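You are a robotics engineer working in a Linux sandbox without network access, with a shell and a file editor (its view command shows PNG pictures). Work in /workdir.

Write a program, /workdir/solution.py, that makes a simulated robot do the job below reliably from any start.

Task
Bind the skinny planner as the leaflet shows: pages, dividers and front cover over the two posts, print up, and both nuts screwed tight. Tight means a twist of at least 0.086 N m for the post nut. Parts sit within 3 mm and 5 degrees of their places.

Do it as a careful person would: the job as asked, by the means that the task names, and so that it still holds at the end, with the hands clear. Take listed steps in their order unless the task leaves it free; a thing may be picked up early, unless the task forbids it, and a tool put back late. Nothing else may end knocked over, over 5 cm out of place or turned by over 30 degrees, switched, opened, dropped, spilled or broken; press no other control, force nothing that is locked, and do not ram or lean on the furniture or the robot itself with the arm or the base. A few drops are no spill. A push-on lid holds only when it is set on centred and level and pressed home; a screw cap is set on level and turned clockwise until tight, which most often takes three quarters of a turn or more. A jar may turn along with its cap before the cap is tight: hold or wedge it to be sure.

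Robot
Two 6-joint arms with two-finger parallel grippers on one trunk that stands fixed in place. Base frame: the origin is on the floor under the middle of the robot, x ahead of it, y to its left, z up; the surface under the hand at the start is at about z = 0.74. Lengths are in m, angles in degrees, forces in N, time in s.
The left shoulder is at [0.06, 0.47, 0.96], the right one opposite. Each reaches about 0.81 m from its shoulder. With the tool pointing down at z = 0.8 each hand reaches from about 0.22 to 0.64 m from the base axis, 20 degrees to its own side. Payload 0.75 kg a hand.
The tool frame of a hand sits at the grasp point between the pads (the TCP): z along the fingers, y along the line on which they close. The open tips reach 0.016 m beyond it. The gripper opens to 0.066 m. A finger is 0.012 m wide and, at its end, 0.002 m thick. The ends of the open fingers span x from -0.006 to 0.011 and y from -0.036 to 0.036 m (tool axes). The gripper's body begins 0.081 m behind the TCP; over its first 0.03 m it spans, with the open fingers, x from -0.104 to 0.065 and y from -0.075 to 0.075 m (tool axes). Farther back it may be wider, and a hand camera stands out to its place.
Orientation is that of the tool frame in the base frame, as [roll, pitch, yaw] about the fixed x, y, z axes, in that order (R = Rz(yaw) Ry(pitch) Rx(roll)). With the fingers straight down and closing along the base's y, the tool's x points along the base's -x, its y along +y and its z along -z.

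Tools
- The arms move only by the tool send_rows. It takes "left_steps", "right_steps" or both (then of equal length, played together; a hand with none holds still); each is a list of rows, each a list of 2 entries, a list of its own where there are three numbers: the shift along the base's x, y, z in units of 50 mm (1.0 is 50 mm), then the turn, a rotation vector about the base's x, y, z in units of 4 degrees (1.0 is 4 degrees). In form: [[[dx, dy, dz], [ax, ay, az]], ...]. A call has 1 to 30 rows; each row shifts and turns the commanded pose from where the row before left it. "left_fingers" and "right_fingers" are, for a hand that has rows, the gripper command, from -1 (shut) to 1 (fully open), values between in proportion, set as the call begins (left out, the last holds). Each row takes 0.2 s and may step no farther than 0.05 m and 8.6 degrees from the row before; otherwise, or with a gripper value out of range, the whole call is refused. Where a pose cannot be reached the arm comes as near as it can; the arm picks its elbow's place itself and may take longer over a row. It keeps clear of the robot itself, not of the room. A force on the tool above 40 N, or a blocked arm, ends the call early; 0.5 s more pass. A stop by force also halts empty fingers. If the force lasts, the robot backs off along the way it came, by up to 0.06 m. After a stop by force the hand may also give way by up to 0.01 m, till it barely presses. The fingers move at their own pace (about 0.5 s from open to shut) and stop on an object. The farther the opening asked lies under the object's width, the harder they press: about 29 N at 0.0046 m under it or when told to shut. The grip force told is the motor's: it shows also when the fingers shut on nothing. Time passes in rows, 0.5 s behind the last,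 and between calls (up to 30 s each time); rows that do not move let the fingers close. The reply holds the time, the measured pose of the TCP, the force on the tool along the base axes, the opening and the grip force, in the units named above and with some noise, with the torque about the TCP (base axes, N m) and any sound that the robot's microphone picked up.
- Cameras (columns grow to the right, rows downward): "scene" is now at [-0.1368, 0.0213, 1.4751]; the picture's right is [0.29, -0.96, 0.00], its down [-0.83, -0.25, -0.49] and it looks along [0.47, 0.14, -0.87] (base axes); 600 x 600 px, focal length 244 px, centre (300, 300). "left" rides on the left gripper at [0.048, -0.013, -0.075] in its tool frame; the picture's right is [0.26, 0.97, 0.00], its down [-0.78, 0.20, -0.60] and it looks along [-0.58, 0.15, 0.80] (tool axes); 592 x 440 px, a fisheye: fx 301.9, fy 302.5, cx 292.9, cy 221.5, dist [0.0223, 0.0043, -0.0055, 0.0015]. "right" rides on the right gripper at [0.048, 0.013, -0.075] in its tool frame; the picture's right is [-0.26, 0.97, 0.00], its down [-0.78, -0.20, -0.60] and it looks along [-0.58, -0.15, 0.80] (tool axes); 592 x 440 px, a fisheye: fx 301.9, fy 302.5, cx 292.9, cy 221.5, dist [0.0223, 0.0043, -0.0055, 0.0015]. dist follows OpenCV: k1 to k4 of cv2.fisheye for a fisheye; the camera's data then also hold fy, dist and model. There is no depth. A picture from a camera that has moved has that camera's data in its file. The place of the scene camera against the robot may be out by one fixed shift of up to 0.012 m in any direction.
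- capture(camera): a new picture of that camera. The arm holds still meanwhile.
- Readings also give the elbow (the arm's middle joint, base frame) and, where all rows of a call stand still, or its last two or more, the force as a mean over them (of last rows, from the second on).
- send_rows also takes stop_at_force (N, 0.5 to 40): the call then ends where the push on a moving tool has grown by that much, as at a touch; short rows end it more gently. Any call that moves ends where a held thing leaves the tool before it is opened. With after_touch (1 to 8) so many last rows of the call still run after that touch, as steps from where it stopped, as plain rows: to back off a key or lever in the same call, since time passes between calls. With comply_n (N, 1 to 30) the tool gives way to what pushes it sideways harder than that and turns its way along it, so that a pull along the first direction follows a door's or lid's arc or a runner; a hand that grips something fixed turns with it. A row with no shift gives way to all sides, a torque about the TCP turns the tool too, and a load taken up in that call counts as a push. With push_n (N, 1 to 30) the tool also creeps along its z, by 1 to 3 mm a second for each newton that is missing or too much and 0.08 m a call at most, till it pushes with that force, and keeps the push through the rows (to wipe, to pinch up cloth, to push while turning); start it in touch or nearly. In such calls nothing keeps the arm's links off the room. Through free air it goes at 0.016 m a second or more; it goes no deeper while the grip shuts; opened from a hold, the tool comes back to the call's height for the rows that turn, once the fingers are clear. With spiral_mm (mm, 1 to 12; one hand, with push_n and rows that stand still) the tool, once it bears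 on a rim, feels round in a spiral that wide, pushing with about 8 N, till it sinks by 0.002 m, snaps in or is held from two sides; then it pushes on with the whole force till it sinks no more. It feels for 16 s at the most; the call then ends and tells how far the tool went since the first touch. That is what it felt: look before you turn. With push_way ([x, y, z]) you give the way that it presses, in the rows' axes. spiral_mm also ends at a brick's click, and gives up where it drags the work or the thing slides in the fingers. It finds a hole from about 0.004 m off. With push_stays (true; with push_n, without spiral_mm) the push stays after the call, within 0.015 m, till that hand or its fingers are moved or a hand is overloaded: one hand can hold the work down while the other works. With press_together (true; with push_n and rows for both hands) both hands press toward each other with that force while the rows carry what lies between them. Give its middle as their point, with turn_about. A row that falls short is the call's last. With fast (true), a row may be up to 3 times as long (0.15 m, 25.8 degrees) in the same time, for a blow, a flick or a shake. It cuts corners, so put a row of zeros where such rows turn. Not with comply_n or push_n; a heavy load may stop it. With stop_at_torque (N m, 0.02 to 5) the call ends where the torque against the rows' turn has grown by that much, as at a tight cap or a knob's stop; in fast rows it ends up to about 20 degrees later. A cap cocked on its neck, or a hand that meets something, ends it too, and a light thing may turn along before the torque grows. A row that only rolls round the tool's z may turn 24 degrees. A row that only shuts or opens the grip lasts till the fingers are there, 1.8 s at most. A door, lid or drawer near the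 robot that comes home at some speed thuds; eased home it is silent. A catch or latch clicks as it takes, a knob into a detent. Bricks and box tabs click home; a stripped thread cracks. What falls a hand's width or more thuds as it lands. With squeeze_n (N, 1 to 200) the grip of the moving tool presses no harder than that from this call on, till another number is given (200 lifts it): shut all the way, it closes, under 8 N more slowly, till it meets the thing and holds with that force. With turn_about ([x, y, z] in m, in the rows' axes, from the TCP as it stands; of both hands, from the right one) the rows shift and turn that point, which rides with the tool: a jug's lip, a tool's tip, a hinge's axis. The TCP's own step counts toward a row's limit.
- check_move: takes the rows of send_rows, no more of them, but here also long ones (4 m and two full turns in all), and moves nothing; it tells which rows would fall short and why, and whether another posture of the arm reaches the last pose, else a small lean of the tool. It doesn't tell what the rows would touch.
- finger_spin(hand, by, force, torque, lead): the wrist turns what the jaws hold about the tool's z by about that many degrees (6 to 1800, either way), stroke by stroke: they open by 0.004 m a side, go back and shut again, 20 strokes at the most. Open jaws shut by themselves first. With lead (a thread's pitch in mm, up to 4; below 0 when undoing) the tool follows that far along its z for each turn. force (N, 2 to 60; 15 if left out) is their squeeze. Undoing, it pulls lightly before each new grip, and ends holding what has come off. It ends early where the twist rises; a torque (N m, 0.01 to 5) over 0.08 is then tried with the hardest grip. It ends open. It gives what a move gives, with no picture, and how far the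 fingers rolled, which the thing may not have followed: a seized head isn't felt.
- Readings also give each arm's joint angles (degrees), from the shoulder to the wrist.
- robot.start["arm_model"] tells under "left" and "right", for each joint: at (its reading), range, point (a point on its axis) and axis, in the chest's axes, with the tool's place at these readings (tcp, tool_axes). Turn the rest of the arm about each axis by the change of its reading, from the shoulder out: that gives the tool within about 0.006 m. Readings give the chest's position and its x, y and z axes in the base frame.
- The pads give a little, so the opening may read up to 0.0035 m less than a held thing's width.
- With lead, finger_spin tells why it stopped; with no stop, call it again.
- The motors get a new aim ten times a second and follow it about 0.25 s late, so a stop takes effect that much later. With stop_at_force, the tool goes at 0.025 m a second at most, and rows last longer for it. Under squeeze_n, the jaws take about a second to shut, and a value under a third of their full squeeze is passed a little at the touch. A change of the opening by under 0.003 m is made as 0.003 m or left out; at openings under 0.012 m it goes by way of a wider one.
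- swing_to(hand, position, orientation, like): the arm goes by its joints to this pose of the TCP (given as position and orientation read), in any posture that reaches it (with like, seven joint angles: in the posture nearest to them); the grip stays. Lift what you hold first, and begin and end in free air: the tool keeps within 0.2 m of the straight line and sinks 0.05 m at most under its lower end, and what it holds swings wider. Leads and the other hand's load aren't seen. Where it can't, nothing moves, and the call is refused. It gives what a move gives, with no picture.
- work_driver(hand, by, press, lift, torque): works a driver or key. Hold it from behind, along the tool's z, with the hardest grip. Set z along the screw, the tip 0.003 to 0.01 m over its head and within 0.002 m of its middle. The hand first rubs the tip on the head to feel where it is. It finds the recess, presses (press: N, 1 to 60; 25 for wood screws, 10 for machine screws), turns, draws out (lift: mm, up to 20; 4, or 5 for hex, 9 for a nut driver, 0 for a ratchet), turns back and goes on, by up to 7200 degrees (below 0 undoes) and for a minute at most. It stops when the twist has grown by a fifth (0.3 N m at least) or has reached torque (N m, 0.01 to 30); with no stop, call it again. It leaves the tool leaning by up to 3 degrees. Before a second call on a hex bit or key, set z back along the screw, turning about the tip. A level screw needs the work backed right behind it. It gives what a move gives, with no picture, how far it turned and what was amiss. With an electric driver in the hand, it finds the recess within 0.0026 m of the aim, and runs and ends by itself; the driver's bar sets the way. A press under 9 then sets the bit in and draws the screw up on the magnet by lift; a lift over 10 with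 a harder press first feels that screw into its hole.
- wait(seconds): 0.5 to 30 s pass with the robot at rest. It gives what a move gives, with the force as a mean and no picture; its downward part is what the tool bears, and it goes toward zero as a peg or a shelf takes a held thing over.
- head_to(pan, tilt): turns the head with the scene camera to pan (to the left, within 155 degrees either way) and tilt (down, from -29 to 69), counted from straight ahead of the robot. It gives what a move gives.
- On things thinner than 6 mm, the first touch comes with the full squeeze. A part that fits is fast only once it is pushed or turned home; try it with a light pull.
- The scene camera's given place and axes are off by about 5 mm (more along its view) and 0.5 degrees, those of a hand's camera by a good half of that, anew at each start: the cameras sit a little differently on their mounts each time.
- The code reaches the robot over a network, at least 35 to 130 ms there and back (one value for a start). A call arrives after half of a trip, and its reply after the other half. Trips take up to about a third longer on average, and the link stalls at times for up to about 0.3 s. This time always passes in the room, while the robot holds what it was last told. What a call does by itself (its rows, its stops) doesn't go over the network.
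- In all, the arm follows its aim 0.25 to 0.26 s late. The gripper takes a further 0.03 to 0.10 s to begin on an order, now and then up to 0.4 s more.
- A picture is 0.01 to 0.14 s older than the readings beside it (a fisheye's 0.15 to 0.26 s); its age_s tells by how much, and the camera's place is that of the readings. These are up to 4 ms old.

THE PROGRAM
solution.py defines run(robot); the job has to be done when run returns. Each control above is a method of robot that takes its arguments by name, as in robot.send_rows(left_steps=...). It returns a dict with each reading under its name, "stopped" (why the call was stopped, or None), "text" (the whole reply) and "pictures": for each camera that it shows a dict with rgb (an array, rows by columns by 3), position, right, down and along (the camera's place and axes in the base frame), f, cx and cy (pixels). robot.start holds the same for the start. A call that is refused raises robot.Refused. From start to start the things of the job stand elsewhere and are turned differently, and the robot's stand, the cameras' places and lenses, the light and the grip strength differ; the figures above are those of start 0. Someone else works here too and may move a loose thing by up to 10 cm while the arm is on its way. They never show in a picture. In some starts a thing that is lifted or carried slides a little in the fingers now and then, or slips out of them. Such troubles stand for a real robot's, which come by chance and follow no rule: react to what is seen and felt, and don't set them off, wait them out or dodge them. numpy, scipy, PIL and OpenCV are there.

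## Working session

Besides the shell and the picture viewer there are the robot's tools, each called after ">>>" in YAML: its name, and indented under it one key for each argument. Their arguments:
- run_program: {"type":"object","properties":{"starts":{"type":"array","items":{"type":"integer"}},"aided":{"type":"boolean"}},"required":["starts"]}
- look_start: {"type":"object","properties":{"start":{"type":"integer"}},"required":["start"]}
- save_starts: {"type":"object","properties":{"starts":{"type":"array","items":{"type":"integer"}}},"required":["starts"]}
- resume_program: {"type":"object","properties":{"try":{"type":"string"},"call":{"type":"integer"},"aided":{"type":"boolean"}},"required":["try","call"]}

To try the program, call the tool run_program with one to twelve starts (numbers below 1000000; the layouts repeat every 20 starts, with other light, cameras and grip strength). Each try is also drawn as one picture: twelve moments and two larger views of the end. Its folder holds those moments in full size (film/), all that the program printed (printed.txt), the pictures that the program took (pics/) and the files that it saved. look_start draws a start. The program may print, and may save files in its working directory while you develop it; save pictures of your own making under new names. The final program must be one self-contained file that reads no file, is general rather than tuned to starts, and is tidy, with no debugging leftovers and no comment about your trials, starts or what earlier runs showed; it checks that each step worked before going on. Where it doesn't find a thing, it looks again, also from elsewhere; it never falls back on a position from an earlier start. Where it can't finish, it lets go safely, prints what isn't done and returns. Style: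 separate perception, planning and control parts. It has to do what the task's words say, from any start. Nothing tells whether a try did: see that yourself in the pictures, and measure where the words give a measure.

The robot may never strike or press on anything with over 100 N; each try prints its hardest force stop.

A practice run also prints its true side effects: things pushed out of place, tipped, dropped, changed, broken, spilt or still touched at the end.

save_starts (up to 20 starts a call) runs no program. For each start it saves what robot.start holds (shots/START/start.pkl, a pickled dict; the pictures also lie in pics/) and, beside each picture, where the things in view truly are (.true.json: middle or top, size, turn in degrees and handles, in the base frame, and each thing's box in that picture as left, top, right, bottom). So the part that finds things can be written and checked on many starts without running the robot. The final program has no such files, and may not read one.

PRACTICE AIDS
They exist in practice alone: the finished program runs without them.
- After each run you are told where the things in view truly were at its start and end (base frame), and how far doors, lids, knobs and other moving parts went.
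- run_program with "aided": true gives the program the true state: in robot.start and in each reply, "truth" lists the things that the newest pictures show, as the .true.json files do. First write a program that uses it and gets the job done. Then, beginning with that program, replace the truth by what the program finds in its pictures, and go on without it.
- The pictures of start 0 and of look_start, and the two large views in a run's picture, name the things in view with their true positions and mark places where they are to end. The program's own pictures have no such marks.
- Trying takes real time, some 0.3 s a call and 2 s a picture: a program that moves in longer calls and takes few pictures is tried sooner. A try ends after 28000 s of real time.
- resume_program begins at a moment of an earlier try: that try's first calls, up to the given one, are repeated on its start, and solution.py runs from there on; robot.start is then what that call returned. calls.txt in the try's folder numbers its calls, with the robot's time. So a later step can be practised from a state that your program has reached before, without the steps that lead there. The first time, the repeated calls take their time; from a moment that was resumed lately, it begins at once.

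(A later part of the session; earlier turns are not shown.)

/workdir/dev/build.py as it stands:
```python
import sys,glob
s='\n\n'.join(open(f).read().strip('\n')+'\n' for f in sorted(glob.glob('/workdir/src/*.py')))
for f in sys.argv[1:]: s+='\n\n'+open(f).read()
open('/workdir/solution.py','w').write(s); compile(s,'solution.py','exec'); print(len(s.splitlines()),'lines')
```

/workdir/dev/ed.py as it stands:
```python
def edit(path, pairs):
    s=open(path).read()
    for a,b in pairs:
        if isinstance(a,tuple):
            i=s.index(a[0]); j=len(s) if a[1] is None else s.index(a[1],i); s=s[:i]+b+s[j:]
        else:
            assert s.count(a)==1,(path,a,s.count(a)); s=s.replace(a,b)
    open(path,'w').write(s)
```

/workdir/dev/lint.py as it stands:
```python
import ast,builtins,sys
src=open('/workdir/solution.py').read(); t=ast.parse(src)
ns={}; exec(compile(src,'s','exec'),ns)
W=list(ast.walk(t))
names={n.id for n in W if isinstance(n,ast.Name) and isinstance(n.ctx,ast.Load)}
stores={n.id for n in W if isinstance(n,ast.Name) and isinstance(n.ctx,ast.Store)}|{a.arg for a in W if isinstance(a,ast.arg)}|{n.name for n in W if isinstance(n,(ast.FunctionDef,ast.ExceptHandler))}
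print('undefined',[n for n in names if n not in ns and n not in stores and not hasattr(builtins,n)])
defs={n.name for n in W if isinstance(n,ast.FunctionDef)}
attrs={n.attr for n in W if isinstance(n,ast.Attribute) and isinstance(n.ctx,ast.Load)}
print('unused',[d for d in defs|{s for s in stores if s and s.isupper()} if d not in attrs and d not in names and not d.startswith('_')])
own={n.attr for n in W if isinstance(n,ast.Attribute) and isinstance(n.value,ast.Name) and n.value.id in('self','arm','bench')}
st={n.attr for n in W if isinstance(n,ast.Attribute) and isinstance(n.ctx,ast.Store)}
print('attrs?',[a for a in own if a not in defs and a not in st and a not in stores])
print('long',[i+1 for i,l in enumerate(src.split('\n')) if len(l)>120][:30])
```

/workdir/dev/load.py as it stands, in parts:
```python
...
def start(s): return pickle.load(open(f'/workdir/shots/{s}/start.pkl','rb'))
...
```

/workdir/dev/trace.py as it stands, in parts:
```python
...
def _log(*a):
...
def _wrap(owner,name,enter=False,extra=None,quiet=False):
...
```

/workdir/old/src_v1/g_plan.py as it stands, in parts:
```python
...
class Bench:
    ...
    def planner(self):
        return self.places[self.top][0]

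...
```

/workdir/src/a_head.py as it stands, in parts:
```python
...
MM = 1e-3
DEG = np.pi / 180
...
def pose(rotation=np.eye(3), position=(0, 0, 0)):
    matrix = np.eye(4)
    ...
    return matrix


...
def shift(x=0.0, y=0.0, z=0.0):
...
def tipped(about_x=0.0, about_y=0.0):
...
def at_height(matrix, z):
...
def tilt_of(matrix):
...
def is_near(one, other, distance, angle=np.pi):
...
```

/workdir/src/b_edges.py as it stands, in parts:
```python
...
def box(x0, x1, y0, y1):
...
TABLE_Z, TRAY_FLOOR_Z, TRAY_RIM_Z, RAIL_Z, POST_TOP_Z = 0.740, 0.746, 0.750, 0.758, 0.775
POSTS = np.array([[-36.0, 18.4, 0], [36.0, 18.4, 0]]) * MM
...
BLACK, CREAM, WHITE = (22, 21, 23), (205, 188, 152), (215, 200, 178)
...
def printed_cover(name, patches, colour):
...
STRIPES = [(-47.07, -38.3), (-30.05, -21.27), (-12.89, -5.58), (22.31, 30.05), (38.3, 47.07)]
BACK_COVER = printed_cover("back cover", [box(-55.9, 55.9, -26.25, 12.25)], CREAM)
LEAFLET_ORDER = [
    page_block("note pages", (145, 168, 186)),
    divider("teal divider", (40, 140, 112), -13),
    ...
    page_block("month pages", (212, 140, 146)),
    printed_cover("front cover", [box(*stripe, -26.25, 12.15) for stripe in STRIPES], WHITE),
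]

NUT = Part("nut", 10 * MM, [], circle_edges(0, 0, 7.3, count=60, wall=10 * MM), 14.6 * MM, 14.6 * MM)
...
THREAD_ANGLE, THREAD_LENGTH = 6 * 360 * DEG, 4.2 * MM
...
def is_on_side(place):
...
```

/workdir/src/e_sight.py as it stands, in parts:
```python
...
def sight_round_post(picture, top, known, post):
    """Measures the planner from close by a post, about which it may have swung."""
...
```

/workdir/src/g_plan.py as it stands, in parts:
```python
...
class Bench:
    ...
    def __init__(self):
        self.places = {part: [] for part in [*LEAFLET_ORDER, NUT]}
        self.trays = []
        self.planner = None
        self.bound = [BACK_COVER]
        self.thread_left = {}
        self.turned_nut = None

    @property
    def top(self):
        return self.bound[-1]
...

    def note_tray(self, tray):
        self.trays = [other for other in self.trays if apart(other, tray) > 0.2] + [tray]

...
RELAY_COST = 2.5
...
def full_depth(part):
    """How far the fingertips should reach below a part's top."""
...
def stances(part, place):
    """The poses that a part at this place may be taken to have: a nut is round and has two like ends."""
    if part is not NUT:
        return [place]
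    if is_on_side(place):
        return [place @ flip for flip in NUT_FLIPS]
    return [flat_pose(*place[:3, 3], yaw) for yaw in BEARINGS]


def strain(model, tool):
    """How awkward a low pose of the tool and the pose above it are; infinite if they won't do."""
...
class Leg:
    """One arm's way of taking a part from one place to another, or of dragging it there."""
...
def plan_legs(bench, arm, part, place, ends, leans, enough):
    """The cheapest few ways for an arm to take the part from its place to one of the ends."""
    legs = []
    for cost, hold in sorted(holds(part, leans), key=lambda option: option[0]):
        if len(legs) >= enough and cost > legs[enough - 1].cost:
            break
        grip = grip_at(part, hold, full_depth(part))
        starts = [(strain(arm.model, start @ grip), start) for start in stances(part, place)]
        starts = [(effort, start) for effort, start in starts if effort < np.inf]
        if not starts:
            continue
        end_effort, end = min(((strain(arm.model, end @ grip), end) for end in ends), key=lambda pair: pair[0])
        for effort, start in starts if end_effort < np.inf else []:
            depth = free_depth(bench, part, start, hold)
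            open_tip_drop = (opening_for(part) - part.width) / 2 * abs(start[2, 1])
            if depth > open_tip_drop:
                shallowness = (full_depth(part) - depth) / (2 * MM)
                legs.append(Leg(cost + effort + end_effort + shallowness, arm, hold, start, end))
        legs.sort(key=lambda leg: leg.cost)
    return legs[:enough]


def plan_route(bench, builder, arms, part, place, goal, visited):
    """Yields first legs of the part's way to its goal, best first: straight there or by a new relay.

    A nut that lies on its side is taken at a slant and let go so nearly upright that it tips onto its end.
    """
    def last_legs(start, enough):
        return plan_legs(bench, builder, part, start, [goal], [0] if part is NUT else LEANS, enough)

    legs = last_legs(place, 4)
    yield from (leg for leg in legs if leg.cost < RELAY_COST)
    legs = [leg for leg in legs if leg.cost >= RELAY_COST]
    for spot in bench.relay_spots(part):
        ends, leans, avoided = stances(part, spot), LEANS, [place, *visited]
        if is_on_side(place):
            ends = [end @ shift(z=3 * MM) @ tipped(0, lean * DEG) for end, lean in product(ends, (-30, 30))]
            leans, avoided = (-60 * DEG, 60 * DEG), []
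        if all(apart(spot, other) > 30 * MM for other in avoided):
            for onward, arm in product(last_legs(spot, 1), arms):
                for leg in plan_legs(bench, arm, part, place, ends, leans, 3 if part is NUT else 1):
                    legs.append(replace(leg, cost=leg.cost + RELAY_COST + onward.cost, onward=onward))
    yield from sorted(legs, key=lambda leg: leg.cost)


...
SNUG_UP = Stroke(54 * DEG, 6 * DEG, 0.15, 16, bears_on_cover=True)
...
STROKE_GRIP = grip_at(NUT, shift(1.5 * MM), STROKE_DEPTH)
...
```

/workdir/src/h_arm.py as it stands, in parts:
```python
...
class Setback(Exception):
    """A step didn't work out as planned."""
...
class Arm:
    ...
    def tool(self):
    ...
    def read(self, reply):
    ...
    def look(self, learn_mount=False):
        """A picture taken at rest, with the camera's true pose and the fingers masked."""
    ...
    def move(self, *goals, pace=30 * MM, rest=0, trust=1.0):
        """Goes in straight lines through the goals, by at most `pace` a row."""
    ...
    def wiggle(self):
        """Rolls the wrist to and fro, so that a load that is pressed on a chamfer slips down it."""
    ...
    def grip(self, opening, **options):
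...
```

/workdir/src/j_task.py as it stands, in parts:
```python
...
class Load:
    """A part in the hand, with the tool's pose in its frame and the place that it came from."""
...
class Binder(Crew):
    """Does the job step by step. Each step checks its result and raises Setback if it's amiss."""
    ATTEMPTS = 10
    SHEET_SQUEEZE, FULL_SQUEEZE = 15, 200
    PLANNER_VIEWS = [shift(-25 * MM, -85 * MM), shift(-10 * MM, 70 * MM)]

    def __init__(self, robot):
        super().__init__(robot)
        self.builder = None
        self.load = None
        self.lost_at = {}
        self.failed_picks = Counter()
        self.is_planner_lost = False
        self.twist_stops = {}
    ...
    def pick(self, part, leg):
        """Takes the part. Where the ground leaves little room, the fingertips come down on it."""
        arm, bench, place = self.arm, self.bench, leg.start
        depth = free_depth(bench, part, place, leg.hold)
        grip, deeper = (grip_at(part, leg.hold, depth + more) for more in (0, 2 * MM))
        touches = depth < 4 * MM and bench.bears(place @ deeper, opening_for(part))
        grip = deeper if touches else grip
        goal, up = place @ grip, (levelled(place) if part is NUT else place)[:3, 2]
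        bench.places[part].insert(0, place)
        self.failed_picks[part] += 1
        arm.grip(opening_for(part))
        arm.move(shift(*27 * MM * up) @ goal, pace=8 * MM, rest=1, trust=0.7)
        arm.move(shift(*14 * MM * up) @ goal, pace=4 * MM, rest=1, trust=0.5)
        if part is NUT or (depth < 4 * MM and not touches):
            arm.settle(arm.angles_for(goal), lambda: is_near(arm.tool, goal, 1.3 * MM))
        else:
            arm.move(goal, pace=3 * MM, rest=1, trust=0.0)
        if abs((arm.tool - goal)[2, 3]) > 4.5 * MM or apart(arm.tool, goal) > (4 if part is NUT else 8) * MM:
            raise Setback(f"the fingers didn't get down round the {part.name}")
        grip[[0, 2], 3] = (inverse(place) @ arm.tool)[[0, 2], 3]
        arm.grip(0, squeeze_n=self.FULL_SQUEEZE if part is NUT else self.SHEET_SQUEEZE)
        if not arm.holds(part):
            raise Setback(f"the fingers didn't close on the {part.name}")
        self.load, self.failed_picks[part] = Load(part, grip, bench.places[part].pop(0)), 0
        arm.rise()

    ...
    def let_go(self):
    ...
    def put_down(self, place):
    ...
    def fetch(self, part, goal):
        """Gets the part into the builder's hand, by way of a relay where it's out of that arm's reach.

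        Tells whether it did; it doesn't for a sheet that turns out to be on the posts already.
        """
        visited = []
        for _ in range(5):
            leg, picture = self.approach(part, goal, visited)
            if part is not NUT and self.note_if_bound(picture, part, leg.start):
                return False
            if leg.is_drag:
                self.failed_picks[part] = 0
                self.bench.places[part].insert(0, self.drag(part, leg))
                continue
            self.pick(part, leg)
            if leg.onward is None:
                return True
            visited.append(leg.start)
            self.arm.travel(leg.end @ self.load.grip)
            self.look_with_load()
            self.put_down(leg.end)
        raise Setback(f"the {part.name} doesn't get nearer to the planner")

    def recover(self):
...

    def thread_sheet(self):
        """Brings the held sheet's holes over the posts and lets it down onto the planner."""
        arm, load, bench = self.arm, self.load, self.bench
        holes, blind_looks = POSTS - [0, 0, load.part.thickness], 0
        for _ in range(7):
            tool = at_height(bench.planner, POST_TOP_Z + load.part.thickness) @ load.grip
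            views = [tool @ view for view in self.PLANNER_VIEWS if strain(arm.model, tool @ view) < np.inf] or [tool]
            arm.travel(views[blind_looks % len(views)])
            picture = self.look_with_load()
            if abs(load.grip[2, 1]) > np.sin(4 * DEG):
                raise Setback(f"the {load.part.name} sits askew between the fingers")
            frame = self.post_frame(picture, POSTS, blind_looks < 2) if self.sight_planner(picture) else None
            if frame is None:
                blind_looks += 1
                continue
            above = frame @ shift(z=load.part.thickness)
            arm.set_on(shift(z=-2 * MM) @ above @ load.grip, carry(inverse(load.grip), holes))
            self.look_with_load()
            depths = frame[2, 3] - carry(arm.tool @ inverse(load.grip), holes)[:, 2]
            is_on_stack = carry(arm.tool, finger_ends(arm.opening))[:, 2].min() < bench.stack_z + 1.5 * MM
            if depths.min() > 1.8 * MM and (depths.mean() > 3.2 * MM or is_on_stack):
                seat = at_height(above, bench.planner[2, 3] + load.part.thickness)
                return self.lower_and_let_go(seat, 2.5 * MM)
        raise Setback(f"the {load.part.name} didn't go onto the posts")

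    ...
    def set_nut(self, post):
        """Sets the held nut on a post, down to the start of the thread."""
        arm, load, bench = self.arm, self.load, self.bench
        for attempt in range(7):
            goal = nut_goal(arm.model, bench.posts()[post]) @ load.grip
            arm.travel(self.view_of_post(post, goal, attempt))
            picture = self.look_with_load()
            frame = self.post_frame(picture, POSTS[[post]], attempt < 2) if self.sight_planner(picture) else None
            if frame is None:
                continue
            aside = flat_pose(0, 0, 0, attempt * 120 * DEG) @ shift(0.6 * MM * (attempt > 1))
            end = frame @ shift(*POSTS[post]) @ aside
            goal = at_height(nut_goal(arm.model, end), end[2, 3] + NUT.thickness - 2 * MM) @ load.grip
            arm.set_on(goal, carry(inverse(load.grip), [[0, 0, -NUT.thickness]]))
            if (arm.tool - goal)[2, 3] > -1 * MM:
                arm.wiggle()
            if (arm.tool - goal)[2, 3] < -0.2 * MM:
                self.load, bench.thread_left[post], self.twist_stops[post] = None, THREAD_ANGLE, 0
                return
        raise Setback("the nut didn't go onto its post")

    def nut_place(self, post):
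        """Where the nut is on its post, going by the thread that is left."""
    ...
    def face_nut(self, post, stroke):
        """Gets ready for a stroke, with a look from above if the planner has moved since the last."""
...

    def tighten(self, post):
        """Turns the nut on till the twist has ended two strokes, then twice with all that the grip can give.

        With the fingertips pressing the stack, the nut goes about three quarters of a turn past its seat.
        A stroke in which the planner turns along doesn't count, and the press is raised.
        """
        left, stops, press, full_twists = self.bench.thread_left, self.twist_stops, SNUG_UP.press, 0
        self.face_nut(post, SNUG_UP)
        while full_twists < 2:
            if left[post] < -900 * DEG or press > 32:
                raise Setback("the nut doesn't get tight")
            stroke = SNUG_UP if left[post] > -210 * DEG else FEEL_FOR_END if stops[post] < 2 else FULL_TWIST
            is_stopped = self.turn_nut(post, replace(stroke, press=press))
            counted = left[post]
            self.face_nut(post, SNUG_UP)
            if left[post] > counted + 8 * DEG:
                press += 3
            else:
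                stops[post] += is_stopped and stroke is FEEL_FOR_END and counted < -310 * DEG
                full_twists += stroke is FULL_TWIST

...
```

View /workdir/m.png

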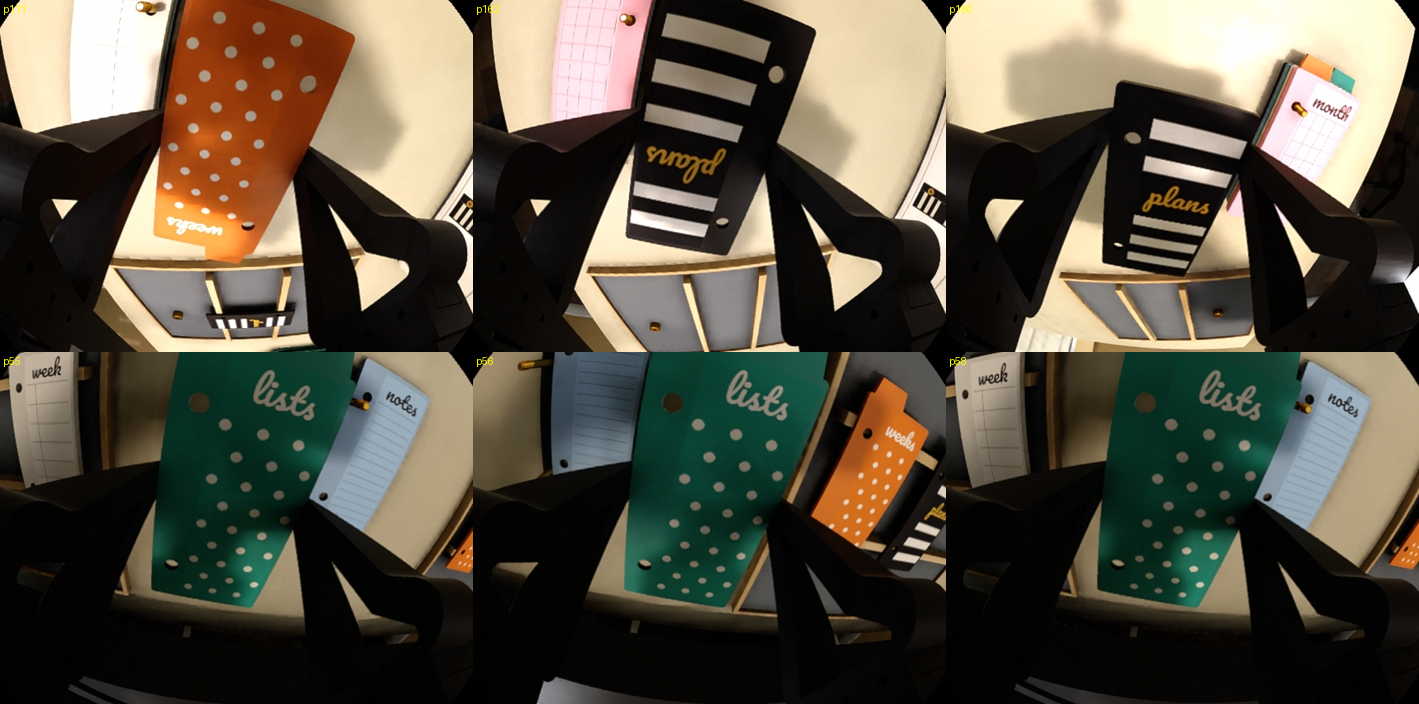

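```bash
cd /workdir; cp -r src old/src_026; sed -n '40,121p' src/a_head.py; grep -n "LEAFLET_ORDER\[-1\]" src/*
```

```text
def flat_pose(x, y, z, yaw):
    return pose(turn([0, 0, yaw]), (x, y, z))


def tipped(about_x=0.0, about_y=0.0):
    return pose(turn([about_x, about_y, 0]))


ENDS = (np.eye(4), flat_pose(0, 0, 0, np.pi))


def at_height(matrix, z):
    return shift(z=z - matrix[2, 3]) @ matrix


def inverse(matrix):
    return pose(matrix[:3, :3].T, -matrix[:3, :3].T @ matrix[:3, 3])


def carry(matrix, points):
    return np.asarray(points) @ matrix[:3, :3].T + matrix[:3, 3]


def nudge(vector):
    """The pose for a small shift and turn, given as six numbers."""
    return pose(turn(vector[3:6]), vector[:3])


def as_vector(matrix):
    return np.r_[matrix[:3, 3], Rotation.from_matrix(matrix[:3, :3]).as_rotvec()]


def difference(to, start):
    """Shift and turn from one pose to another, in the axes that both are given in."""
    return as_vector(pose(to[:3, :3] @ start[:3, :3].T, to[:3, 3] - start[:3, 3]))


def nearest_rotation(matrix):
    u, _, vt = np.linalg.svd(matrix)
    return u @ vt


def yaw_of(matrix):
    return np.arctan2(matrix[1, 0], matrix[0, 0])


def tilt_of(matrix):
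    return np.arccos(np.clip(matrix[2, 2], -1, 1))


def levelled(matrix, z=None):
    return flat_pose(matrix[0, 3], matrix[1, 3], matrix[2, 3] if z is None else z, yaw_of(matrix))


def turn_between(one, other):
    return np.linalg.norm(difference(one, other)[3:])


def is_near(one, other, distance, angle=np.pi):
    return np.linalg.norm((one - other)[:3, 3]) < distance and turn_between(one, other) <= angle


def apart(one, other):
    """The distance between two poses as seen from above."""
    return np.linalg.norm((one - other)[:2, 3])


def wrapped(angle):
    return (angle + np.pi) % (2 * np.pi) - np.pi


def unit(vectors):
    return vectors / np.maximum(np.linalg.norm(vectors, axis=-1, keepdims=True), 1e-12)


def jacobian(function, at, steps):
    value = function(at)
    columns = [(function(at + step) - value) / size for step, size in zip(np.diag(steps), steps)]
    return value, np.array(columns).T


src/g_plan.py:164:    return (8 if part in (NUT, LEAFLET_ORDER[-1]) else 10) * MM
```

```bash
cd /workdir; python - <<'E'
exec(open('dev/ed.py').read())
edit('src/b_edges.py',[('''LEAFLET_ORDER = [
''','''FRONT_COVER = printed_cover("front cover", [box(*stripe, -26.25, 12.15) for stripe in STRIPES], WHITE)
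LEAFLET_ORDER = [
'''),('''    printed_cover("front cover", [box(*stripe, -26.25, 12.15) for stripe in STRIPES], WHITE),
''','''    FRONT_COVER,
''')])
edit('src/g_plan.py',[('(NUT, LEAFLET_ORDER[-1])','(NUT, FRONT_COVER)'),
('''        self.turned_nut = None

    @property''','''        self.turned_nut = None
        self.nut_top = np.array([0, 0, 1.0])

    @property'''),
('''    def note_tray(self, tray):
        self.trays''','''    def is_reversed(self, part, place):
        """Whether the part is a nut, whose ends look alike, and is known to be the other way round than its pose."""
        return part is NUT and self.nut_top @ place[:3, 2] < -0.3

    def note_relay(self, part, leg):
        if part is NUT:
            self.nut_top = leg.end[:3, 2] * (-1 if self.is_reversed(part, leg.start) else 1)

    def note_tray(self, tray):
        self.trays'''),
('''                shallowness = (full_depth(part) - depth) / (2 * MM)
                legs.append(Leg(cost + effort + end_effort + shallowness, arm, hold, start, end))
''','''                drawbacks = (full_depth(part) - depth) / (2 * MM) + 2 * RELAY_COST * bench.is_reversed(part, start)
                legs.append(Leg(cost + effort + end_effort + drawbacks, arm, hold, start, end))
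'''),
('''    A nut that lies on its side is taken at a slant and let go so nearly upright that it tips onto its end.
''','''    A nut that doesn't stand on its underside is taken at one slant and let go at another, from which
    it tips over: from its top onto its side, and from its side onto its end.
'''),
('''    legs = last_legs(place, 4)
    yield from''','''    must_tip = is_on_side(place) or bench.is_reversed(part, place)
    legs = [] if must_tip else last_legs(place, 4)
    yield from'''),
('''        if is_on_side(place):
            ends = [end @ shift(z=3 * MM) @ tipped(0, lean * DEG) for end, lean in product(ends, (-30, 30))]
            leans, avoided = (-60 * DEG, 60 * DEG), []
''','''        if must_tip:
            lean, slant, rise = (60, 30, 3) if is_on_side(place) else (30, 66, 1.5)
            ends = [end @ shift(z=rise * MM) @ tipped(0, way * DEG) for end, way in product(ends, (-slant, slant))]
            leans, avoided = (-lean * DEG, lean * DEG), []
''')])
edit('src/j_task.py',[('''    PLANNER_VIEWS = [shift(-25 * MM, -85 * MM), shift(-10 * MM, 70 * MM)]
''',''),
('''        if part is NUT or (depth < 4 * MM and not touches):''','''        if part is NUT or (part is FRONT_COVER or depth < 4 * MM) and not touches:'''),
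('''            self.put_down(leg.end)
''','''            self.put_down(leg.end)
            self.bench.note_relay(part, leg)
'''),
('''    def thread_sheet(self):''','''    def views_beside(self, tool):
        """Poses to either side of the tool's, from which the camera sees past a held sheet to the planner."""
        model = self.arm.model
        views = [tool @ shift(*aside * MM * model.mount[:2, 0]) for aside in (-88, 78)]
        return [view for view in views if strain(model, view) < np.inf] or [tool]

    def thread_sheet(self):'''),
('''            tool = at_height(bench.planner, POST_TOP_Z + load.part.thickness) @ load.grip
            views = [tool @ view for view in self.PLANNER_VIEWS if strain(arm.model, tool @ view) < np.inf] or [tool]
''','''            views = self.views_beside(at_height(bench.planner, POST_TOP_Z + load.part.thickness) @ load.grip)
'''),
('''        """Sets the held nut on a post, down to the start of the thread."""
        arm, load, bench = self.arm, self.load, self.bench
''','''        """Sets the held nut on a post, down to the start of the thread.

        A height at which it has once rested on the post's end won't do later, however the grip then measures.
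        """
        arm, load, bench, deep_enough = self.arm, self.load, self.bench, np.inf
'''),
('''            if (arm.tool - goal)[2, 3] > -1 * MM:
                arm.wiggle()
            if (arm.tool - goal)[2, 3] < -0.2 * MM:
                self.load, bench.thread_left[post], self.twist_stops[post] = None, THREAD_ANGLE, 0
                return
''','''            deep_enough = min(deep_enough, goal[2, 3] - 0.2 * MM)
            if arm.tool[2, 3] > deep_enough - 0.8 * MM:
                arm.wiggle()
            if arm.tool[2, 3] < deep_enough:
                self.load, bench.thread_left[post], self.twist_stops[post] = None, THREAD_ANGLE, 0
                return
'''),
('''    def tighten(self, post):''','''    def pull_nut(self, post):
        """Tries a nut with a short pull. It comes off if it's upside down, which keeps it from catching the thread."""
        arm, bench = self.arm, self.bench
        arm.grip(0, squeeze_n=self.FULL_SQUEEZE)
        seated = arm.tool
        arm.move(shift(z=15 * MM) @ seated, pace=3 * MM, rest=2, trust=0.0)
        fit = sight_round_post(arm.look(), bench.top, bench.planner, POSTS[post])
        if fit.support > 0.7 and is_near(fit.place, bench.planner, 2.5 * MM):
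            self.load, bench.nut_top = Load(NUT, STROKE_GRIP, self.nut_place(post)), -bench.planner[:3, 2]
            del bench.thread_left[post]
        else:
            arm.move(seated, pace=3 * MM, rest=1, trust=0.0)

    def tighten(self, post):'''),
('''        self.face_nut(post, SNUG_UP)
        while full_twists < 2:
            if left[post] < -900 * DEG or press > 32:
                raise Setback("the nut doesn't get tight")
''','''        utmost = min(left[post], 0) - 780 * DEG
        self.face_nut(post, SNUG_UP)
        while full_twists < 2:
            if press > 32:
                raise Setback("the planner turns along with the nut")
            if left[post] < utmost:
                self.pull_nut(post)
                raise Setback("the nut doesn't get tight")
''')])
E
grep -n "def is_on_side" -A3 src/*.py
cat > dev/x14.py <<'E'
# experiments: second view first; first nut turned over by the program itself; pull test on a fast nut
_CAP_T=4200; _CAP_S=10
_X={'done':set()}
_vb=Binder.views_beside
Binder.views_beside=lambda b,t:_vb(b,t)[::-1]
_wrap(Binder,'pull_nut',True,_st)
_fn0=Binder.fit_nut
def _fit(b,post):
    R=np.random.default_rng(int(abs(b.robot.start['left_position'][0])*1e4)+int(b.robot.start['pictures']['scene']['rgb'][:50].sum()))
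    flip=R.random()<.7
    if post==1 and flip: b.nuts_tight.add(1); return
    if post==0 and flip and post not in _X['done']: _X['done'].add(post); b.bench.nut_top=np.array([0,0,-1.]); _log('MODE flip')
    _fn0(b,post)
    if post not in _X['done']:
        _X['done'].add(post); _log('MODE pull fast'); b.face_nut(post,SNUG_UP); b.pull_nut(post); b.load=None; b.let_go(); b.arm.look()
Binder.fit_nut=_fit
E
python dev/build.py && python dev/lint.py; python dev/build.py dev/trace.py dev/x14.py
```

```text
src/b_edges.py:169:def is_on_side(place):
src/b_edges.py-170-    return tilt_of(place) > 70 * DEG
src/b_edges.py-171-
src/b_edges.py-172-
2257 lines
undefined []
unused ['run']
attrs? []
long []
2392 lines
```

```bash
cd /workdir; python - <<'E'
exec(open('dev/ed.py').read())
edit('src/b_edges.py',[('tilt_of(place) > 70 * DEG','tilt_of(place) > 60 * DEG')])
edit('src/g_plan.py',[('must_tip = is_on_side(place) or bench','must_tip = part is NUT and is_on_side(place) or bench')])
E
grep -n "is_on_side" src/*.py | cut -c1-140; python dev/build.py && python dev/lint.py; python dev/build.py dev/trace.py dev/x14.py
```

```text
src/b_edges.py:169:def is_on_side(place):
src/e_sight.py:249:        is_as_guessed = is_on_side(guess) and is_on_side(fit.place) and apart(fit.place, guess) < 25 * MM
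src/e_sight.py:253:            places.append(flipped if is_on_side(flipped) else flat_pose(*fit.place[:3, 3], yaw_of(guess)))
src/g_plan.py:201:    if is_on_side(place):
src/g_plan.py:262:    must_tip = part is NUT and is_on_side(place) or bench.is_reversed(part, place)
src/g_plan.py:269:            lean, slant, rise = (60, 30, 3) if is_on_side(place) else (30, 66, 1.5)
src/i_find.py:92:                z = bench.ground(place[None, :3, 3])[0] + (NUT.width / 2 if is_on_side(place) else NUT.thickness)
2257 lines
undefined []
unused ['run']
attrs? []
long []
2392 lines
```

>>> run_program:
  starts: [541,542,550,556,561,564,568,572,575,579]
  aided: true

```text
start 541: the program ran to its end; ended at 809 s after 471 calls; force stops 0; side effects: none; picture: runs/027_start541/film.png
truly, at the start (base frame, m): back cover middle [0.439, 0.24, 0.757], turned 125.0 degrees; note page block middle [0.387, 0.571, 0.76], turned -97.0 degrees; teal tab divider middle [0.385, -0.123, 0.759], turned -87.0 degrees; week page block middle [0.377, 0.486, 0.76], turned -97.0 degrees; orange tab divider middle [0.376, 0.049, 0.759], turned -87.0 degrees; month page block middle [0.398, 0.657, 0.76], turned -97.0 degrees; striped front cover middle [0.375, -0.037, 0.759], turned -87.0 degrees; post nut middle [0.286, 0.523, 0.751], turned -22.0 degrees; post nut middle [0.287, -0.033, 0.751], turned 138.0 degrees; cover tray middle [0.36, -0.038, 0.749], turned -87.0 degrees; planner leaflet middle [0.686, 0.274, 0.873], turned -82.0 degrees
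truly, at the end (base frame, m): back cover middle [0.438, 0.238, 0.757], turned 124.0 degrees; note page block middle [0.438, 0.237, 0.745], turned 124.0 degrees; teal tab divider middle [0.433, 0.235, 0.749], turned 124.0 degrees; week page block middle [0.438, 0.238, 0.753], turned 124.0 degrees; orange tab divider middle [0.434, 0.234, 0.757], turned 124.0 degrees; month page block middle [0.439, 0.238, 0.761], turned 124.0 degrees; striped front cover middle [0.439, 0.238, 0.765], turned 125.0 degrees; post nut middle [0.399, 0.003, 0.754], turned -3.0 degrees; post nut middle [0.379, 0.011, 0.751], turned -51.0 degrees; page tray middle [0.372, 0.573, 0.749], turned -97.0 degrees; folded teal t-shirt middle [0.58, -0.355, 0.771], turned -89.0 degrees; folded teal t-shirt middle [0.59, -0.351, 0.75], turned -91.0 degrees; cover tray middle [0.364, -0.037, 0.749], turned -87.0 degrees
Setback: the fingers didn't get down round the nut.
Setback: the fingers didn't get down round the nut.
Setback: the fingers didn't get down round the nut.
Setback: the fingers didn't get down round the nut.
Setback: the fingers didn't get down round the nut.
Setback: the fingers didn't get down round the nut.
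Setback: the fingers didn't get down round the nut.
Setback: the fingers didn't get down round the nut.
Setback: the fingers didn't get down round the nut.
Setback: the fingers didn't get down round the nut.
Not done: nut 1 not tight.

start 542: the program ran to its end; ended at 2016 s after 1261 calls; force stops 0; side effects: none; picture: runs/027_start542/film.png
truly, at the start (base frame, m): back cover middle [0.419, 0.195, 0.757], turned -165.0 degrees; note page block middle [0.326, 0.487, 0.76], turned -88.0 degrees; teal tab divider middle [0.361, -0.145, 0.759], turned -93.0 degrees; week page block middle [0.329, 0.401, 0.76], turned -88.0 degrees; orange tab divider middle [0.371, 0.026, 0.759], turned -93.0 degrees; month page block middle [0.323, 0.573, 0.76], turned -88.0 degrees; striped front cover middle [0.36, -0.059, 0.759], turned -93.0 degrees; post nut middle [0.241, 0.453, 0.751], turned 52.0 degrees; post nut middle [0.255, -0.053, 0.751], turned 87.0 degrees; cover tray middle [0.345, -0.058, 0.749], turned -93.0 degrees; planner leaflet middle [0.634, 0.226, 0.873], turned -85.0 degrees; folded teal t-shirt middle [0.53, -0.405, 0.771], turned -89.0 degrees; folded teal t-shirt middle [0.54, -0.401, 0.75], turned -91.0 degrees
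truly, at the end (base frame, m): back cover middle [0.387, 0.291, 0.757], turned 98.0 degrees; teal tab divider middle [0.381, 0.289, 0.749], turned 98.0 degrees; orange tab divider middle [0.382, 0.289, 0.757], turned 98.0 degrees; month page block middle [0.387, 0.29, 0.761], turned 98.0 degrees; striped front cover middle [0.387, 0.29, 0.765], turned 98.0 degrees; post nut middle [0.426, 0.277, 0.772], turned 177.0 degrees; post nut middle [0.354, 0.267, 0.772], turned -127.0 degrees; page tray middle [0.311, 0.486, 0.749], turned -88.0 degrees; folded teal t-shirt middle [0.53, -0.405, 0.771], turned -89.0 degrees; folded teal t-shirt middle [0.54, -0.401, 0.75], turned -91.0 degrees; planner leaflet middle [0.634, 0.226, 0.873], turned -85.0 degrees; cover tray middle [0.346, -0.057, 0.749], turned -94.0 degrees
The planner is bound and both nuts are tight.

start 550: the program ran to its end; ended at 2545 s after 1661 calls; force stops 0; side effects: none; picture: runs/027_start550/film.png
truly, at the start (base frame, m): back cover middle [0.379, 0.146, 0.757], turned 172.0 degrees; note page block middle [0.391, 0.451, 0.76], turned -82.0 degrees; teal tab divider middle [0.422, -0.257, 0.759], turned -83.0 degrees; week page block middle [0.404, 0.366, 0.76], turned -82.0 degrees; orange tab divider middle [0.402, -0.086, 0.759], turned -83.0 degrees; month page block middle [0.378, 0.536, 0.76], turned -82.0 degrees; striped front cover middle [0.406, -0.172, 0.759], turned -83.0 degrees; post nut middle [0.31, 0.418, 0.751], turned -95.0 degrees; post nut middle [0.302, -0.185, 0.751], turned 97.0 degrees; cover tray middle [0.391, -0.174, 0.749], turned -83.0 degrees; folded teal t-shirt middle [0.58, -0.505, 0.771], turned -89.0 degrees; folded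 teal t-shirt middle [0.59, -0.501, 0.75], turned -91.0 degrees
truly, at the end (base frame, m): back cover middle [0.343, 0.279, 0.757], turned 94.0 degrees; note page block middle [0.343, 0.28, 0.745], turned 94.0 degrees; teal tab divider middle [0.337, 0.279, 0.749], turned 94.0 degrees; week page block middle [0.343, 0.28, 0.753], turned 94.0 degrees; orange tab divider middle [0.338, 0.279, 0.757], turned 94.0 degrees; month page block middle [0.343, 0.28, 0.761], turned 94.0 degrees; striped front cover middle [0.344, 0.28, 0.765], turned 94.0 degrees; post nut middle [0.38, 0.263, 0.772], turned 19.0 degrees; post nut middle [0.302, -0.183, 0.751], turned 96.0 degrees; page tray middle [0.376, 0.448, 0.749], turned -82.0 degrees; cover tray middle [0.391, -0.173, 0.749], turned -84.0 degrees; folded teal t-shirt middle [0.58, -0.505, 0.771], turned -89.0 degrees; folded teal t-shirt middle [0.59, -0.501, 0.75], turned -91.0 degrees
Setback: the nut isn't between the fingers.
Setback: the nut isn't between the fingers.
Setback: the nut isn't between the fingers.
Setback: the nut isn't between the fingers.
Setback: the nut isn't between the fingers.
Setback: the nut isn't between the fingers.
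Setback: the nut doesn't get tight.
The planner is bound and both nuts are tight.

start 556: the program ran to its end; ended at 1739 s after 1056 calls; force stops 0; side effects: none; picture: runs/027_start556/film.png
truly, at the start (base frame, m): back cover middle [0.418, 0.218, 0.757], turned 32.0 degrees; note page block middle [0.413, 0.445, 0.76], turned -96.0 degrees; teal tab divider middle [0.385, -0.132, 0.759], turned -94.0 degrees; week page block middle [0.404, 0.359, 0.76], turned -96.0 degrees; orange tab divider middle [0.396, 0.039, 0.759], turned -94.0 degrees; month page block middle [0.422, 0.53, 0.76], turned -96.0 degrees; striped front cover middle [0.385, -0.046, 0.759], turned -94.0 degrees; post nut middle [0.3, 0.386, 0.751], turned 20.0 degrees; post nut middle [0.28, -0.039, 0.751], turned 86.0 degrees; planner leaflet middle [0.678, 0.177, 0.873], turned -92.0 degrees; cover tray middle [0.37, -0.045, 0.749], turned -94.0 degrees; page tray middle [0.398, 0.446, 0.749], turned -96.0 degrees
truly, at the end (base frame, m): back cover middle [0.41, 0.263, 0.757], turned -75.0 degrees; note page block middle [0.41, 0.264, 0.745], turned -75.0 degrees; teal tab divider middle [0.415, 0.264, 0.749], turned -76.0 degrees; week page block middle [0.41, 0.264, 0.753], turned -76.0 degrees; orange tab divider middle [0.415, 0.265, 0.757], turned -76.0 degrees; month page block middle [0.41, 0.264, 0.761], turned -75.0 degrees; striped front cover middle [0.41, 0.264, 0.765], turned -75.0 degrees; post nut middle [0.37, 0.271, 0.772], turned 155.0 degrees; post nut middle [0.44, 0.29, 0.772], turned -141.0 degrees; page tray middle [0.398, 0.446, 0.749], turned -96.0 degrees; folded teal t-shirt middle [0.58, -0.455, 0.771], turned -89.0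 degrees; folded teal t-shirt middle [0.59, -0.451, 0.75], turned -91.0 degrees; cover tray middle [0.37, -0.045, 0.749], turned -94.0 degrees
The planner is bound and both nuts are tight.

start 561: the program ran to its end; ended at 1664 s after 1186 calls; force stops 0; side effects: none; picture: runs/027_start561/film.png
truly, at the start (base frame, m): back cover middle [0.439, 0.24, 0.757], turned 125.0 degrees; note page block middle [0.387, 0.571, 0.76], turned -97.0 degrees; teal tab divider middle [0.385, -0.123, 0.759], turned -87.0 degrees; week page block middle [0.377, 0.486, 0.76], turned -97.0 degrees; orange tab divider middle [0.376, 0.049, 0.759], turned -87.0 degrees; month page block middle [0.398, 0.657, 0.76], turned -97.0 degrees; striped front cover middle [0.375, -0.037, 0.759], turned -87.0 degrees; post nut middle [0.286, 0.523, 0.751], turned -22.0 degrees; post nut middle [0.287, -0.033, 0.751], turned 138.0 degrees; cover tray middle [0.36, -0.038, 0.749], turned -87.0 degrees; planner leaflet middle [0.686, 0.274, 0.873], turned -82.0 degrees; page tray middle [0.372, 0.573, 0.749], turned -97.0 degrees
truly, at the end (base frame, m): back cover middle [0.428, 0.24, 0.757], turned 124.0 degrees; note page block middle [0.428, 0.24, 0.745], turned 124.0 degrees; teal tab divider middle [0.424, 0.237, 0.749], turned 124.0 degrees; week page block middle [0.429, 0.24, 0.753], turned 123.0 degrees; orange tab divider middle [0.423, 0.238, 0.757], turned 123.0 degrees; month page block middle [0.427, 0.241, 0.761], turned 123.0 degrees; striped front cover middle [0.427, 0.24, 0.765], turned 122.0 degrees; post nut middle [0.401, 0.006, 0.753], turned 1.0 degrees; post nut middle [0.478, 0.248, 0.774], turned -94.0 degrees; page tray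 middle [0.372, 0.573, 0.749], turned -97.0 degrees; folded teal t-shirt middle [0.58, -0.355, 0.771], turned -89.0 degrees; folded teal t-shirt middle [0.59, -0.351, 0.75], turned -91.0 degrees; cover tray middle [0.36, -0.038, 0.749], turned -87.0 degrees; planner leaflet middle [0.686, 0.274, 0.873], turned -82.0 degrees
Setback: the fingers didn't get down round the nut.
Setback: the nut didn't stay on its post.
Setback: the nut can't be found or reached.
Setback: the nut can't be found or reached.
Setback: the nut can't be found or reached.
Setback: the nut can't be found or reached.
Setback: the nut can't be found or reached.
Setback: the nut can't be found or reached.
Setback: the nut can't be found or reached.
Setback: the nut can't be found or reached.
Not done: nut 1 not tight.

start 564: the program ran to its end; ended at 1924 s after 1226 calls; force stops 0; side effects: none; picture: runs/027_start564/film.png
truly, at the start (base frame, m): back cover middle [0.448, 0.162, 0.757], turned -100.0 degrees; note page block middle [0.397, 0.43, 0.76], turned -88.0 degrees; teal tab divider middle [0.399, -0.21, 0.759], turned -83.0 degrees; week page block middle [0.399, 0.344, 0.76], turned -88.0 degrees; orange tab divider middle [0.379, -0.039, 0.759], turned -83.0 degrees; month page block middle [0.394, 0.516, 0.76], turned -88.0 degrees; striped front cover middle [0.384, -0.125, 0.759], turned -83.0 degrees; post nut middle [0.282, 0.386, 0.751], turned 23.0 degrees; post nut middle [0.279, -0.137, 0.751], turned 97.0 degrees; cover tray middle [0.369, -0.127, 0.749], turned -83.0 degrees; folded teal t-shirt middle [0.58, -0.455, 0.771], turned -89.0 degrees; planner leaflet middle [0.677, 0.18, 0.873], turned -91.0 degrees; folded teal t-shirt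 middle [0.59, -0.451, 0.75], turned -91.0 degrees; page tray middle [0.382, 0.429, 0.749], turned -88.0 degrees
truly, at the end (base frame, m): back cover middle [0.444, 0.194, 0.757], turned 171.0 degrees; note page block middle [0.444, 0.194, 0.745], turned 171.0 degrees; teal tab divider middle [0.443, 0.189, 0.749], turned 170.0 degrees; week page block middle [0.444, 0.195, 0.753], turned 170.0 degrees; orange tab divider middle [0.443, 0.189, 0.757], turned 170.0 degrees; month page block middle [0.444, 0.195, 0.761], turned 170.0 degrees; striped front cover middle [0.444, 0.195, 0.765], turned 170.0 degrees; post nut middle [0.457, 0.156, 0.772], turned -108.0 degrees; page tray middle [0.382, 0.429, 0.749], turned -88.0 degrees; cover tray middle [0.369, -0.126, 0.749], turned -83.0 degrees; folded teal t-shirt middle [0.58, -0.455, 0.771], turned -89.0 degrees; folded teal t-shirt middle [0.59, -0.451, 0.75], turned -91.0 degrees
The planner is bound and both nuts are tight.

start 568: the program ran to its end; ended at 2028 s after 1598 calls; force stops 0; side effects: pl right is still touched; picture: runs/027_start568/film.png
truly, at the start (base frame, m): back cover middle [0.35, 0.26, 0.757], turned -73.0 degrees; note page block middle [0.353, 0.491, 0.76], turned -89.0 degrees; teal tab divider middle [0.349, -0.097, 0.759], turned -94.0 degrees; week page block middle [0.354, 0.405, 0.76], turned -89.0 degrees; orange tab divider middle [0.362, 0.074, 0.759], turned -94.0 degrees; month page block middle [0.352, 0.577, 0.76], turned -89.0 degrees; striped front cover middle [0.35, -0.011, 0.759], turned -94.0 degrees; post nut middle [0.252, 0.397, 0.751], turned -167.0 degrees; post nut middle [0.246, -0.003, 0.751], turned 86.0 degrees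; planner leaflet middle [0.618, 0.238, 0.873], turned -91.0 degrees; page tray middle [0.338, 0.491, 0.749], turned -89.0 degrees; cover tray middle [0.335, -0.01, 0.749], turned -94.0 degrees
truly, at the end (base frame, m): striped front cover middle [0.311, 0.26, 0.765], turned -101.0 degrees; post nut middle [0.358, 0.011, 0.751], turned 157.0 degrees; post nut middle [0.246, -0.003, 0.751], turned 85.0 degrees; cover tray middle [0.336, -0.012, 0.749], turned -95.0 degrees; planner leaflet middle [0.618, 0.238, 0.873], turned -91.0 degrees; folded teal t-shirt middle [0.53, -0.405, 0.771], turned -89.0 degrees; folded teal t-shirt middle [0.54, -0.401, 0.75], turned -91.0 degrees
Setback: the teal divider sits askew between the fingers.
Setback: the week pages sits askew between the fingers.
Setback: the nut doesn't get tight.
Setback: the fingers didn't get down round the nut.
Setback: the fingers didn't get down round the nut.
Setback: the fingers didn't get down round the nut.
Setback: the fingers didn't get down round the nut.
Setback: the fingers didn't get down round the nut.
Setback: the fingers didn't get down round the nut.
Setback: the fingers didn't get down round the nut.
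Setback: the fingers didn't get down round the nut.
ABORTED by dev cap

start 572: the program ran to its end; ended at 2279 s after 1469 calls; force stops 0; side effects: none; picture: runs/027_start572/film.png
truly, at the start (base frame, m): back cover middle [0.406, 0.178, 0.757], turned -63.0 degrees; note page block middle [0.377, 0.41, 0.76], turned -91.0 degrees; teal tab divider middle [0.415, -0.176, 0.759], turned -93.0 degrees; week page block middle [0.375, 0.324, 0.76], turned -91.0 degrees; orange tab divider middle [0.424, -0.004, 0.759], turned -93.0 degrees; month page block middle [0.379, 0.496, 0.76], turned -91.0 degrees; striped front cover middle [0.414, -0.089, 0.759], turned -93.0 degrees; post nut middle [0.29, 0.4, 0.751], turned 108.0 degrees; post nut middle [0.309, -0.084, 0.751], turned 87.0 degrees; cover tray middle [0.399, -0.089, 0.749], turned -93.0 degrees; page tray middle [0.362, 0.41, 0.749], turned -91.0 degrees; planner leaflet middle [0.686, 0.131, 0.873], turned -88.0 degrees; folded teal t-shirt middle [0.58, -0.505, 0.771], turned -89.0 degrees; folded teal t-shirt middle [0.59, -0.501, 0.75], turned -91.0 degrees
truly, at the end (base frame, m): back cover middle [0.351, 0.175, 0.757], turned -114.0 degrees; note page block middle [0.352, 0.175, 0.745], turned -114.0 degrees; teal tab divider middle [0.356, 0.172, 0.749], turned -114.0 degrees; week page block middle [0.351, 0.174, 0.753], turned -114.0 degrees; orange tab divider middle [0.356, 0.172, 0.757], turned -114.0 degrees; month page block middle [0.35, 0.174, 0.761], turned -114.0 degrees; striped front cover middle [0.35, 0.174, 0.765], turned -114.0 degrees; post nut middle [0.32, 0.172, 0.772], turned 0.0 degrees; post nut middle [0.326, 0.207, 0.772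], turned 46.0 degrees; page tray middle [0.362, 0.41, 0.749], turned -91.0 degrees; folded teal t-shirt middle [0.58, -0.505, 0.771], turned -89.0 degrees; folded teal t-shirt middle [0.59, -0.501, 0.75], turned -91.0 degrees; cover tray middle [0.398, -0.087, 0.749], turned -93.0 degrees
Setback: the nut doesn't get tight.
Setback: the fingers didn't close on the nut.
Setback: the nut didn't stay on its post.
The planner is bound and both nuts are tight.

start 575: the program ran to its end; ended at 1570 s after 933 calls; force stops 0; side effects: none; picture: runs/027_start575/film.png
truly, at the start (base frame, m): back cover middle [0.367, 0.223, 0.757], turned -94.0 degrees; note page block middle [0.354, 0.507, 0.76], turned -89.0 degrees; teal tab divider middle [0.364, -0.134, 0.759], turned -91.0 degrees; week page block middle [0.356, 0.421, 0.76], turned -89.0 degrees; orange tab divider middle [0.366, 0.038, 0.759], turned -91.0 degrees; month page block middle [0.352, 0.593, 0.76], turned -89.0 degrees; striped front cover middle [0.36, -0.048, 0.759], turned -91.0 degrees; post nut middle [0.247, 0.426, 0.751], turned 0.0 degrees; post nut middle [0.241, -0.066, 0.751], turned 13.0 degrees; cover tray middle [0.345, -0.048, 0.749], turned -91.0 degrees; folded teal t-shirt middle [0.53, -0.405, 0.771], turned -89.0 degrees; planner leaflet middle [0.626, 0.237, 0.873], turned -96.0 degrees
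truly, at the end (base frame, m): back cover middle [0.339, 0.218, 0.757], turned -126.0 degrees; note page block middle [0.338, 0.217, 0.745], turned -126.0 degrees; teal tab divider middle [0.343, 0.214, 0.749], turned -125.0 degrees; week page block middle [0.338, 0.217, 0.753], turned -126.0 degrees; orange tab divider middle [0.343, 0.214, 0.757], turned -126.0 degrees; month page block middle [0.338, 0.217, 0.761], turned -126.0 degrees; striped front cover middle [0.338, 0.217, 0.765], turned -126.0 degrees; post nut middle [0.32, 0.254, 0.772], turned -64.0 degrees; post nut middle [0.366, 0.038, 0.754], turned 120.0 degrees; page tray middle [0.339, 0.509, 0.749], turned -89.0 degrees; folded teal t-shirt middle [0.53, -0.405, 0.771], turned -89.0 degrees; folded teal t-shirt middle [0.54, -0.401, 0.75], turned -91.0 degrees; planner leaflet middle [0.626, 0.237, 0.873], turned -96.0 degrees; cover tray middle [0.346, -0.046, 0.749], turned -91.0 degrees
Setback: the teal divider sits askew between the fingers.
Setback: the left arm fell short (stopped in row 5 (left hand): the held thing left the tool; the commanded pose is now the measured one).
Setback: the front cover sits askew between the fingers.
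Setback: the front cover sits askew between the fingers.
The planner is bound and both nuts are tight.

start 579: the program ran to its end; ended at 2057 s after 1285 calls; force stops 0; side effects: none; picture: runs/027_start579/film.png
truly, at the start (base frame, m): back cover middle [0.351, 0.135, 0.757], turned -24.0 degrees; note page block middle [0.399, 0.5, 0.76], turned -101.0 degrees; teal tab divider middle [0.422, -0.191, 0.759], turned -92.0 degrees; week page block middle [0.383, 0.415, 0.76], turned -101.0 degrees; orange tab divider middle [0.429, -0.019, 0.759], turned -92.0 degrees; month page block middle [0.415, 0.584, 0.76], turned -101.0 degrees; striped front cover middle [0.42, -0.105, 0.759], turned -92.0 degrees; post nut middle [0.296, 0.519, 0.751], turned 79.0 degrees; post nut middle [0.315, -0.101, 0.751], turned 88.0 degrees; cover tray middle [0.405, -0.104, 0.749], turned -92.0 degrees; folded teal t-shirt middle [0.58, -0.455, 0.771], turned -89.0 degrees; folded teal t-shirt middle [0.59, -0.451, 0.75], turned -91.0 degrees
truly, at the end (base frame, m): back cover middle [0.378, 0.205, 0.757], turned 158.0 degrees; note page block middle [0.378, 0.205, 0.745], turned 158.0 degrees; teal tab divider middle [0.376, 0.201, 0.749], turned 158.0 degrees; week page block middle [0.379, 0.206, 0.753], turned 157.0 degrees; orange tab divider middle [0.377, 0.201, 0.757], turned 157.0 degrees; month page block middle [0.379, 0.206, 0.761], turned 157.0 degrees; striped front cover middle [0.379, 0.206, 0.765], turned 157.0 degrees; post nut middle [0.382, 0.164, 0.772], turned -178.0 degrees; page tray middle [0.384, 0.502, 0.749], turned -101.0 degrees; folded teal t-shirt middle [0.58, -0.455, 0.771], turned -89.0 degrees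; folded teal t-shirt middle [0.59, -0.451, 0.75], turned -91.0 degrees; cover tray middle [0.405, -0.104, 0.749], turned -92.0 degrees
Setback: the left arm fell short (stopped in row 5 (left hand): the held thing left the tool; the commanded pose is now the measured one).
The planner is bound and both nuts are tight.
```

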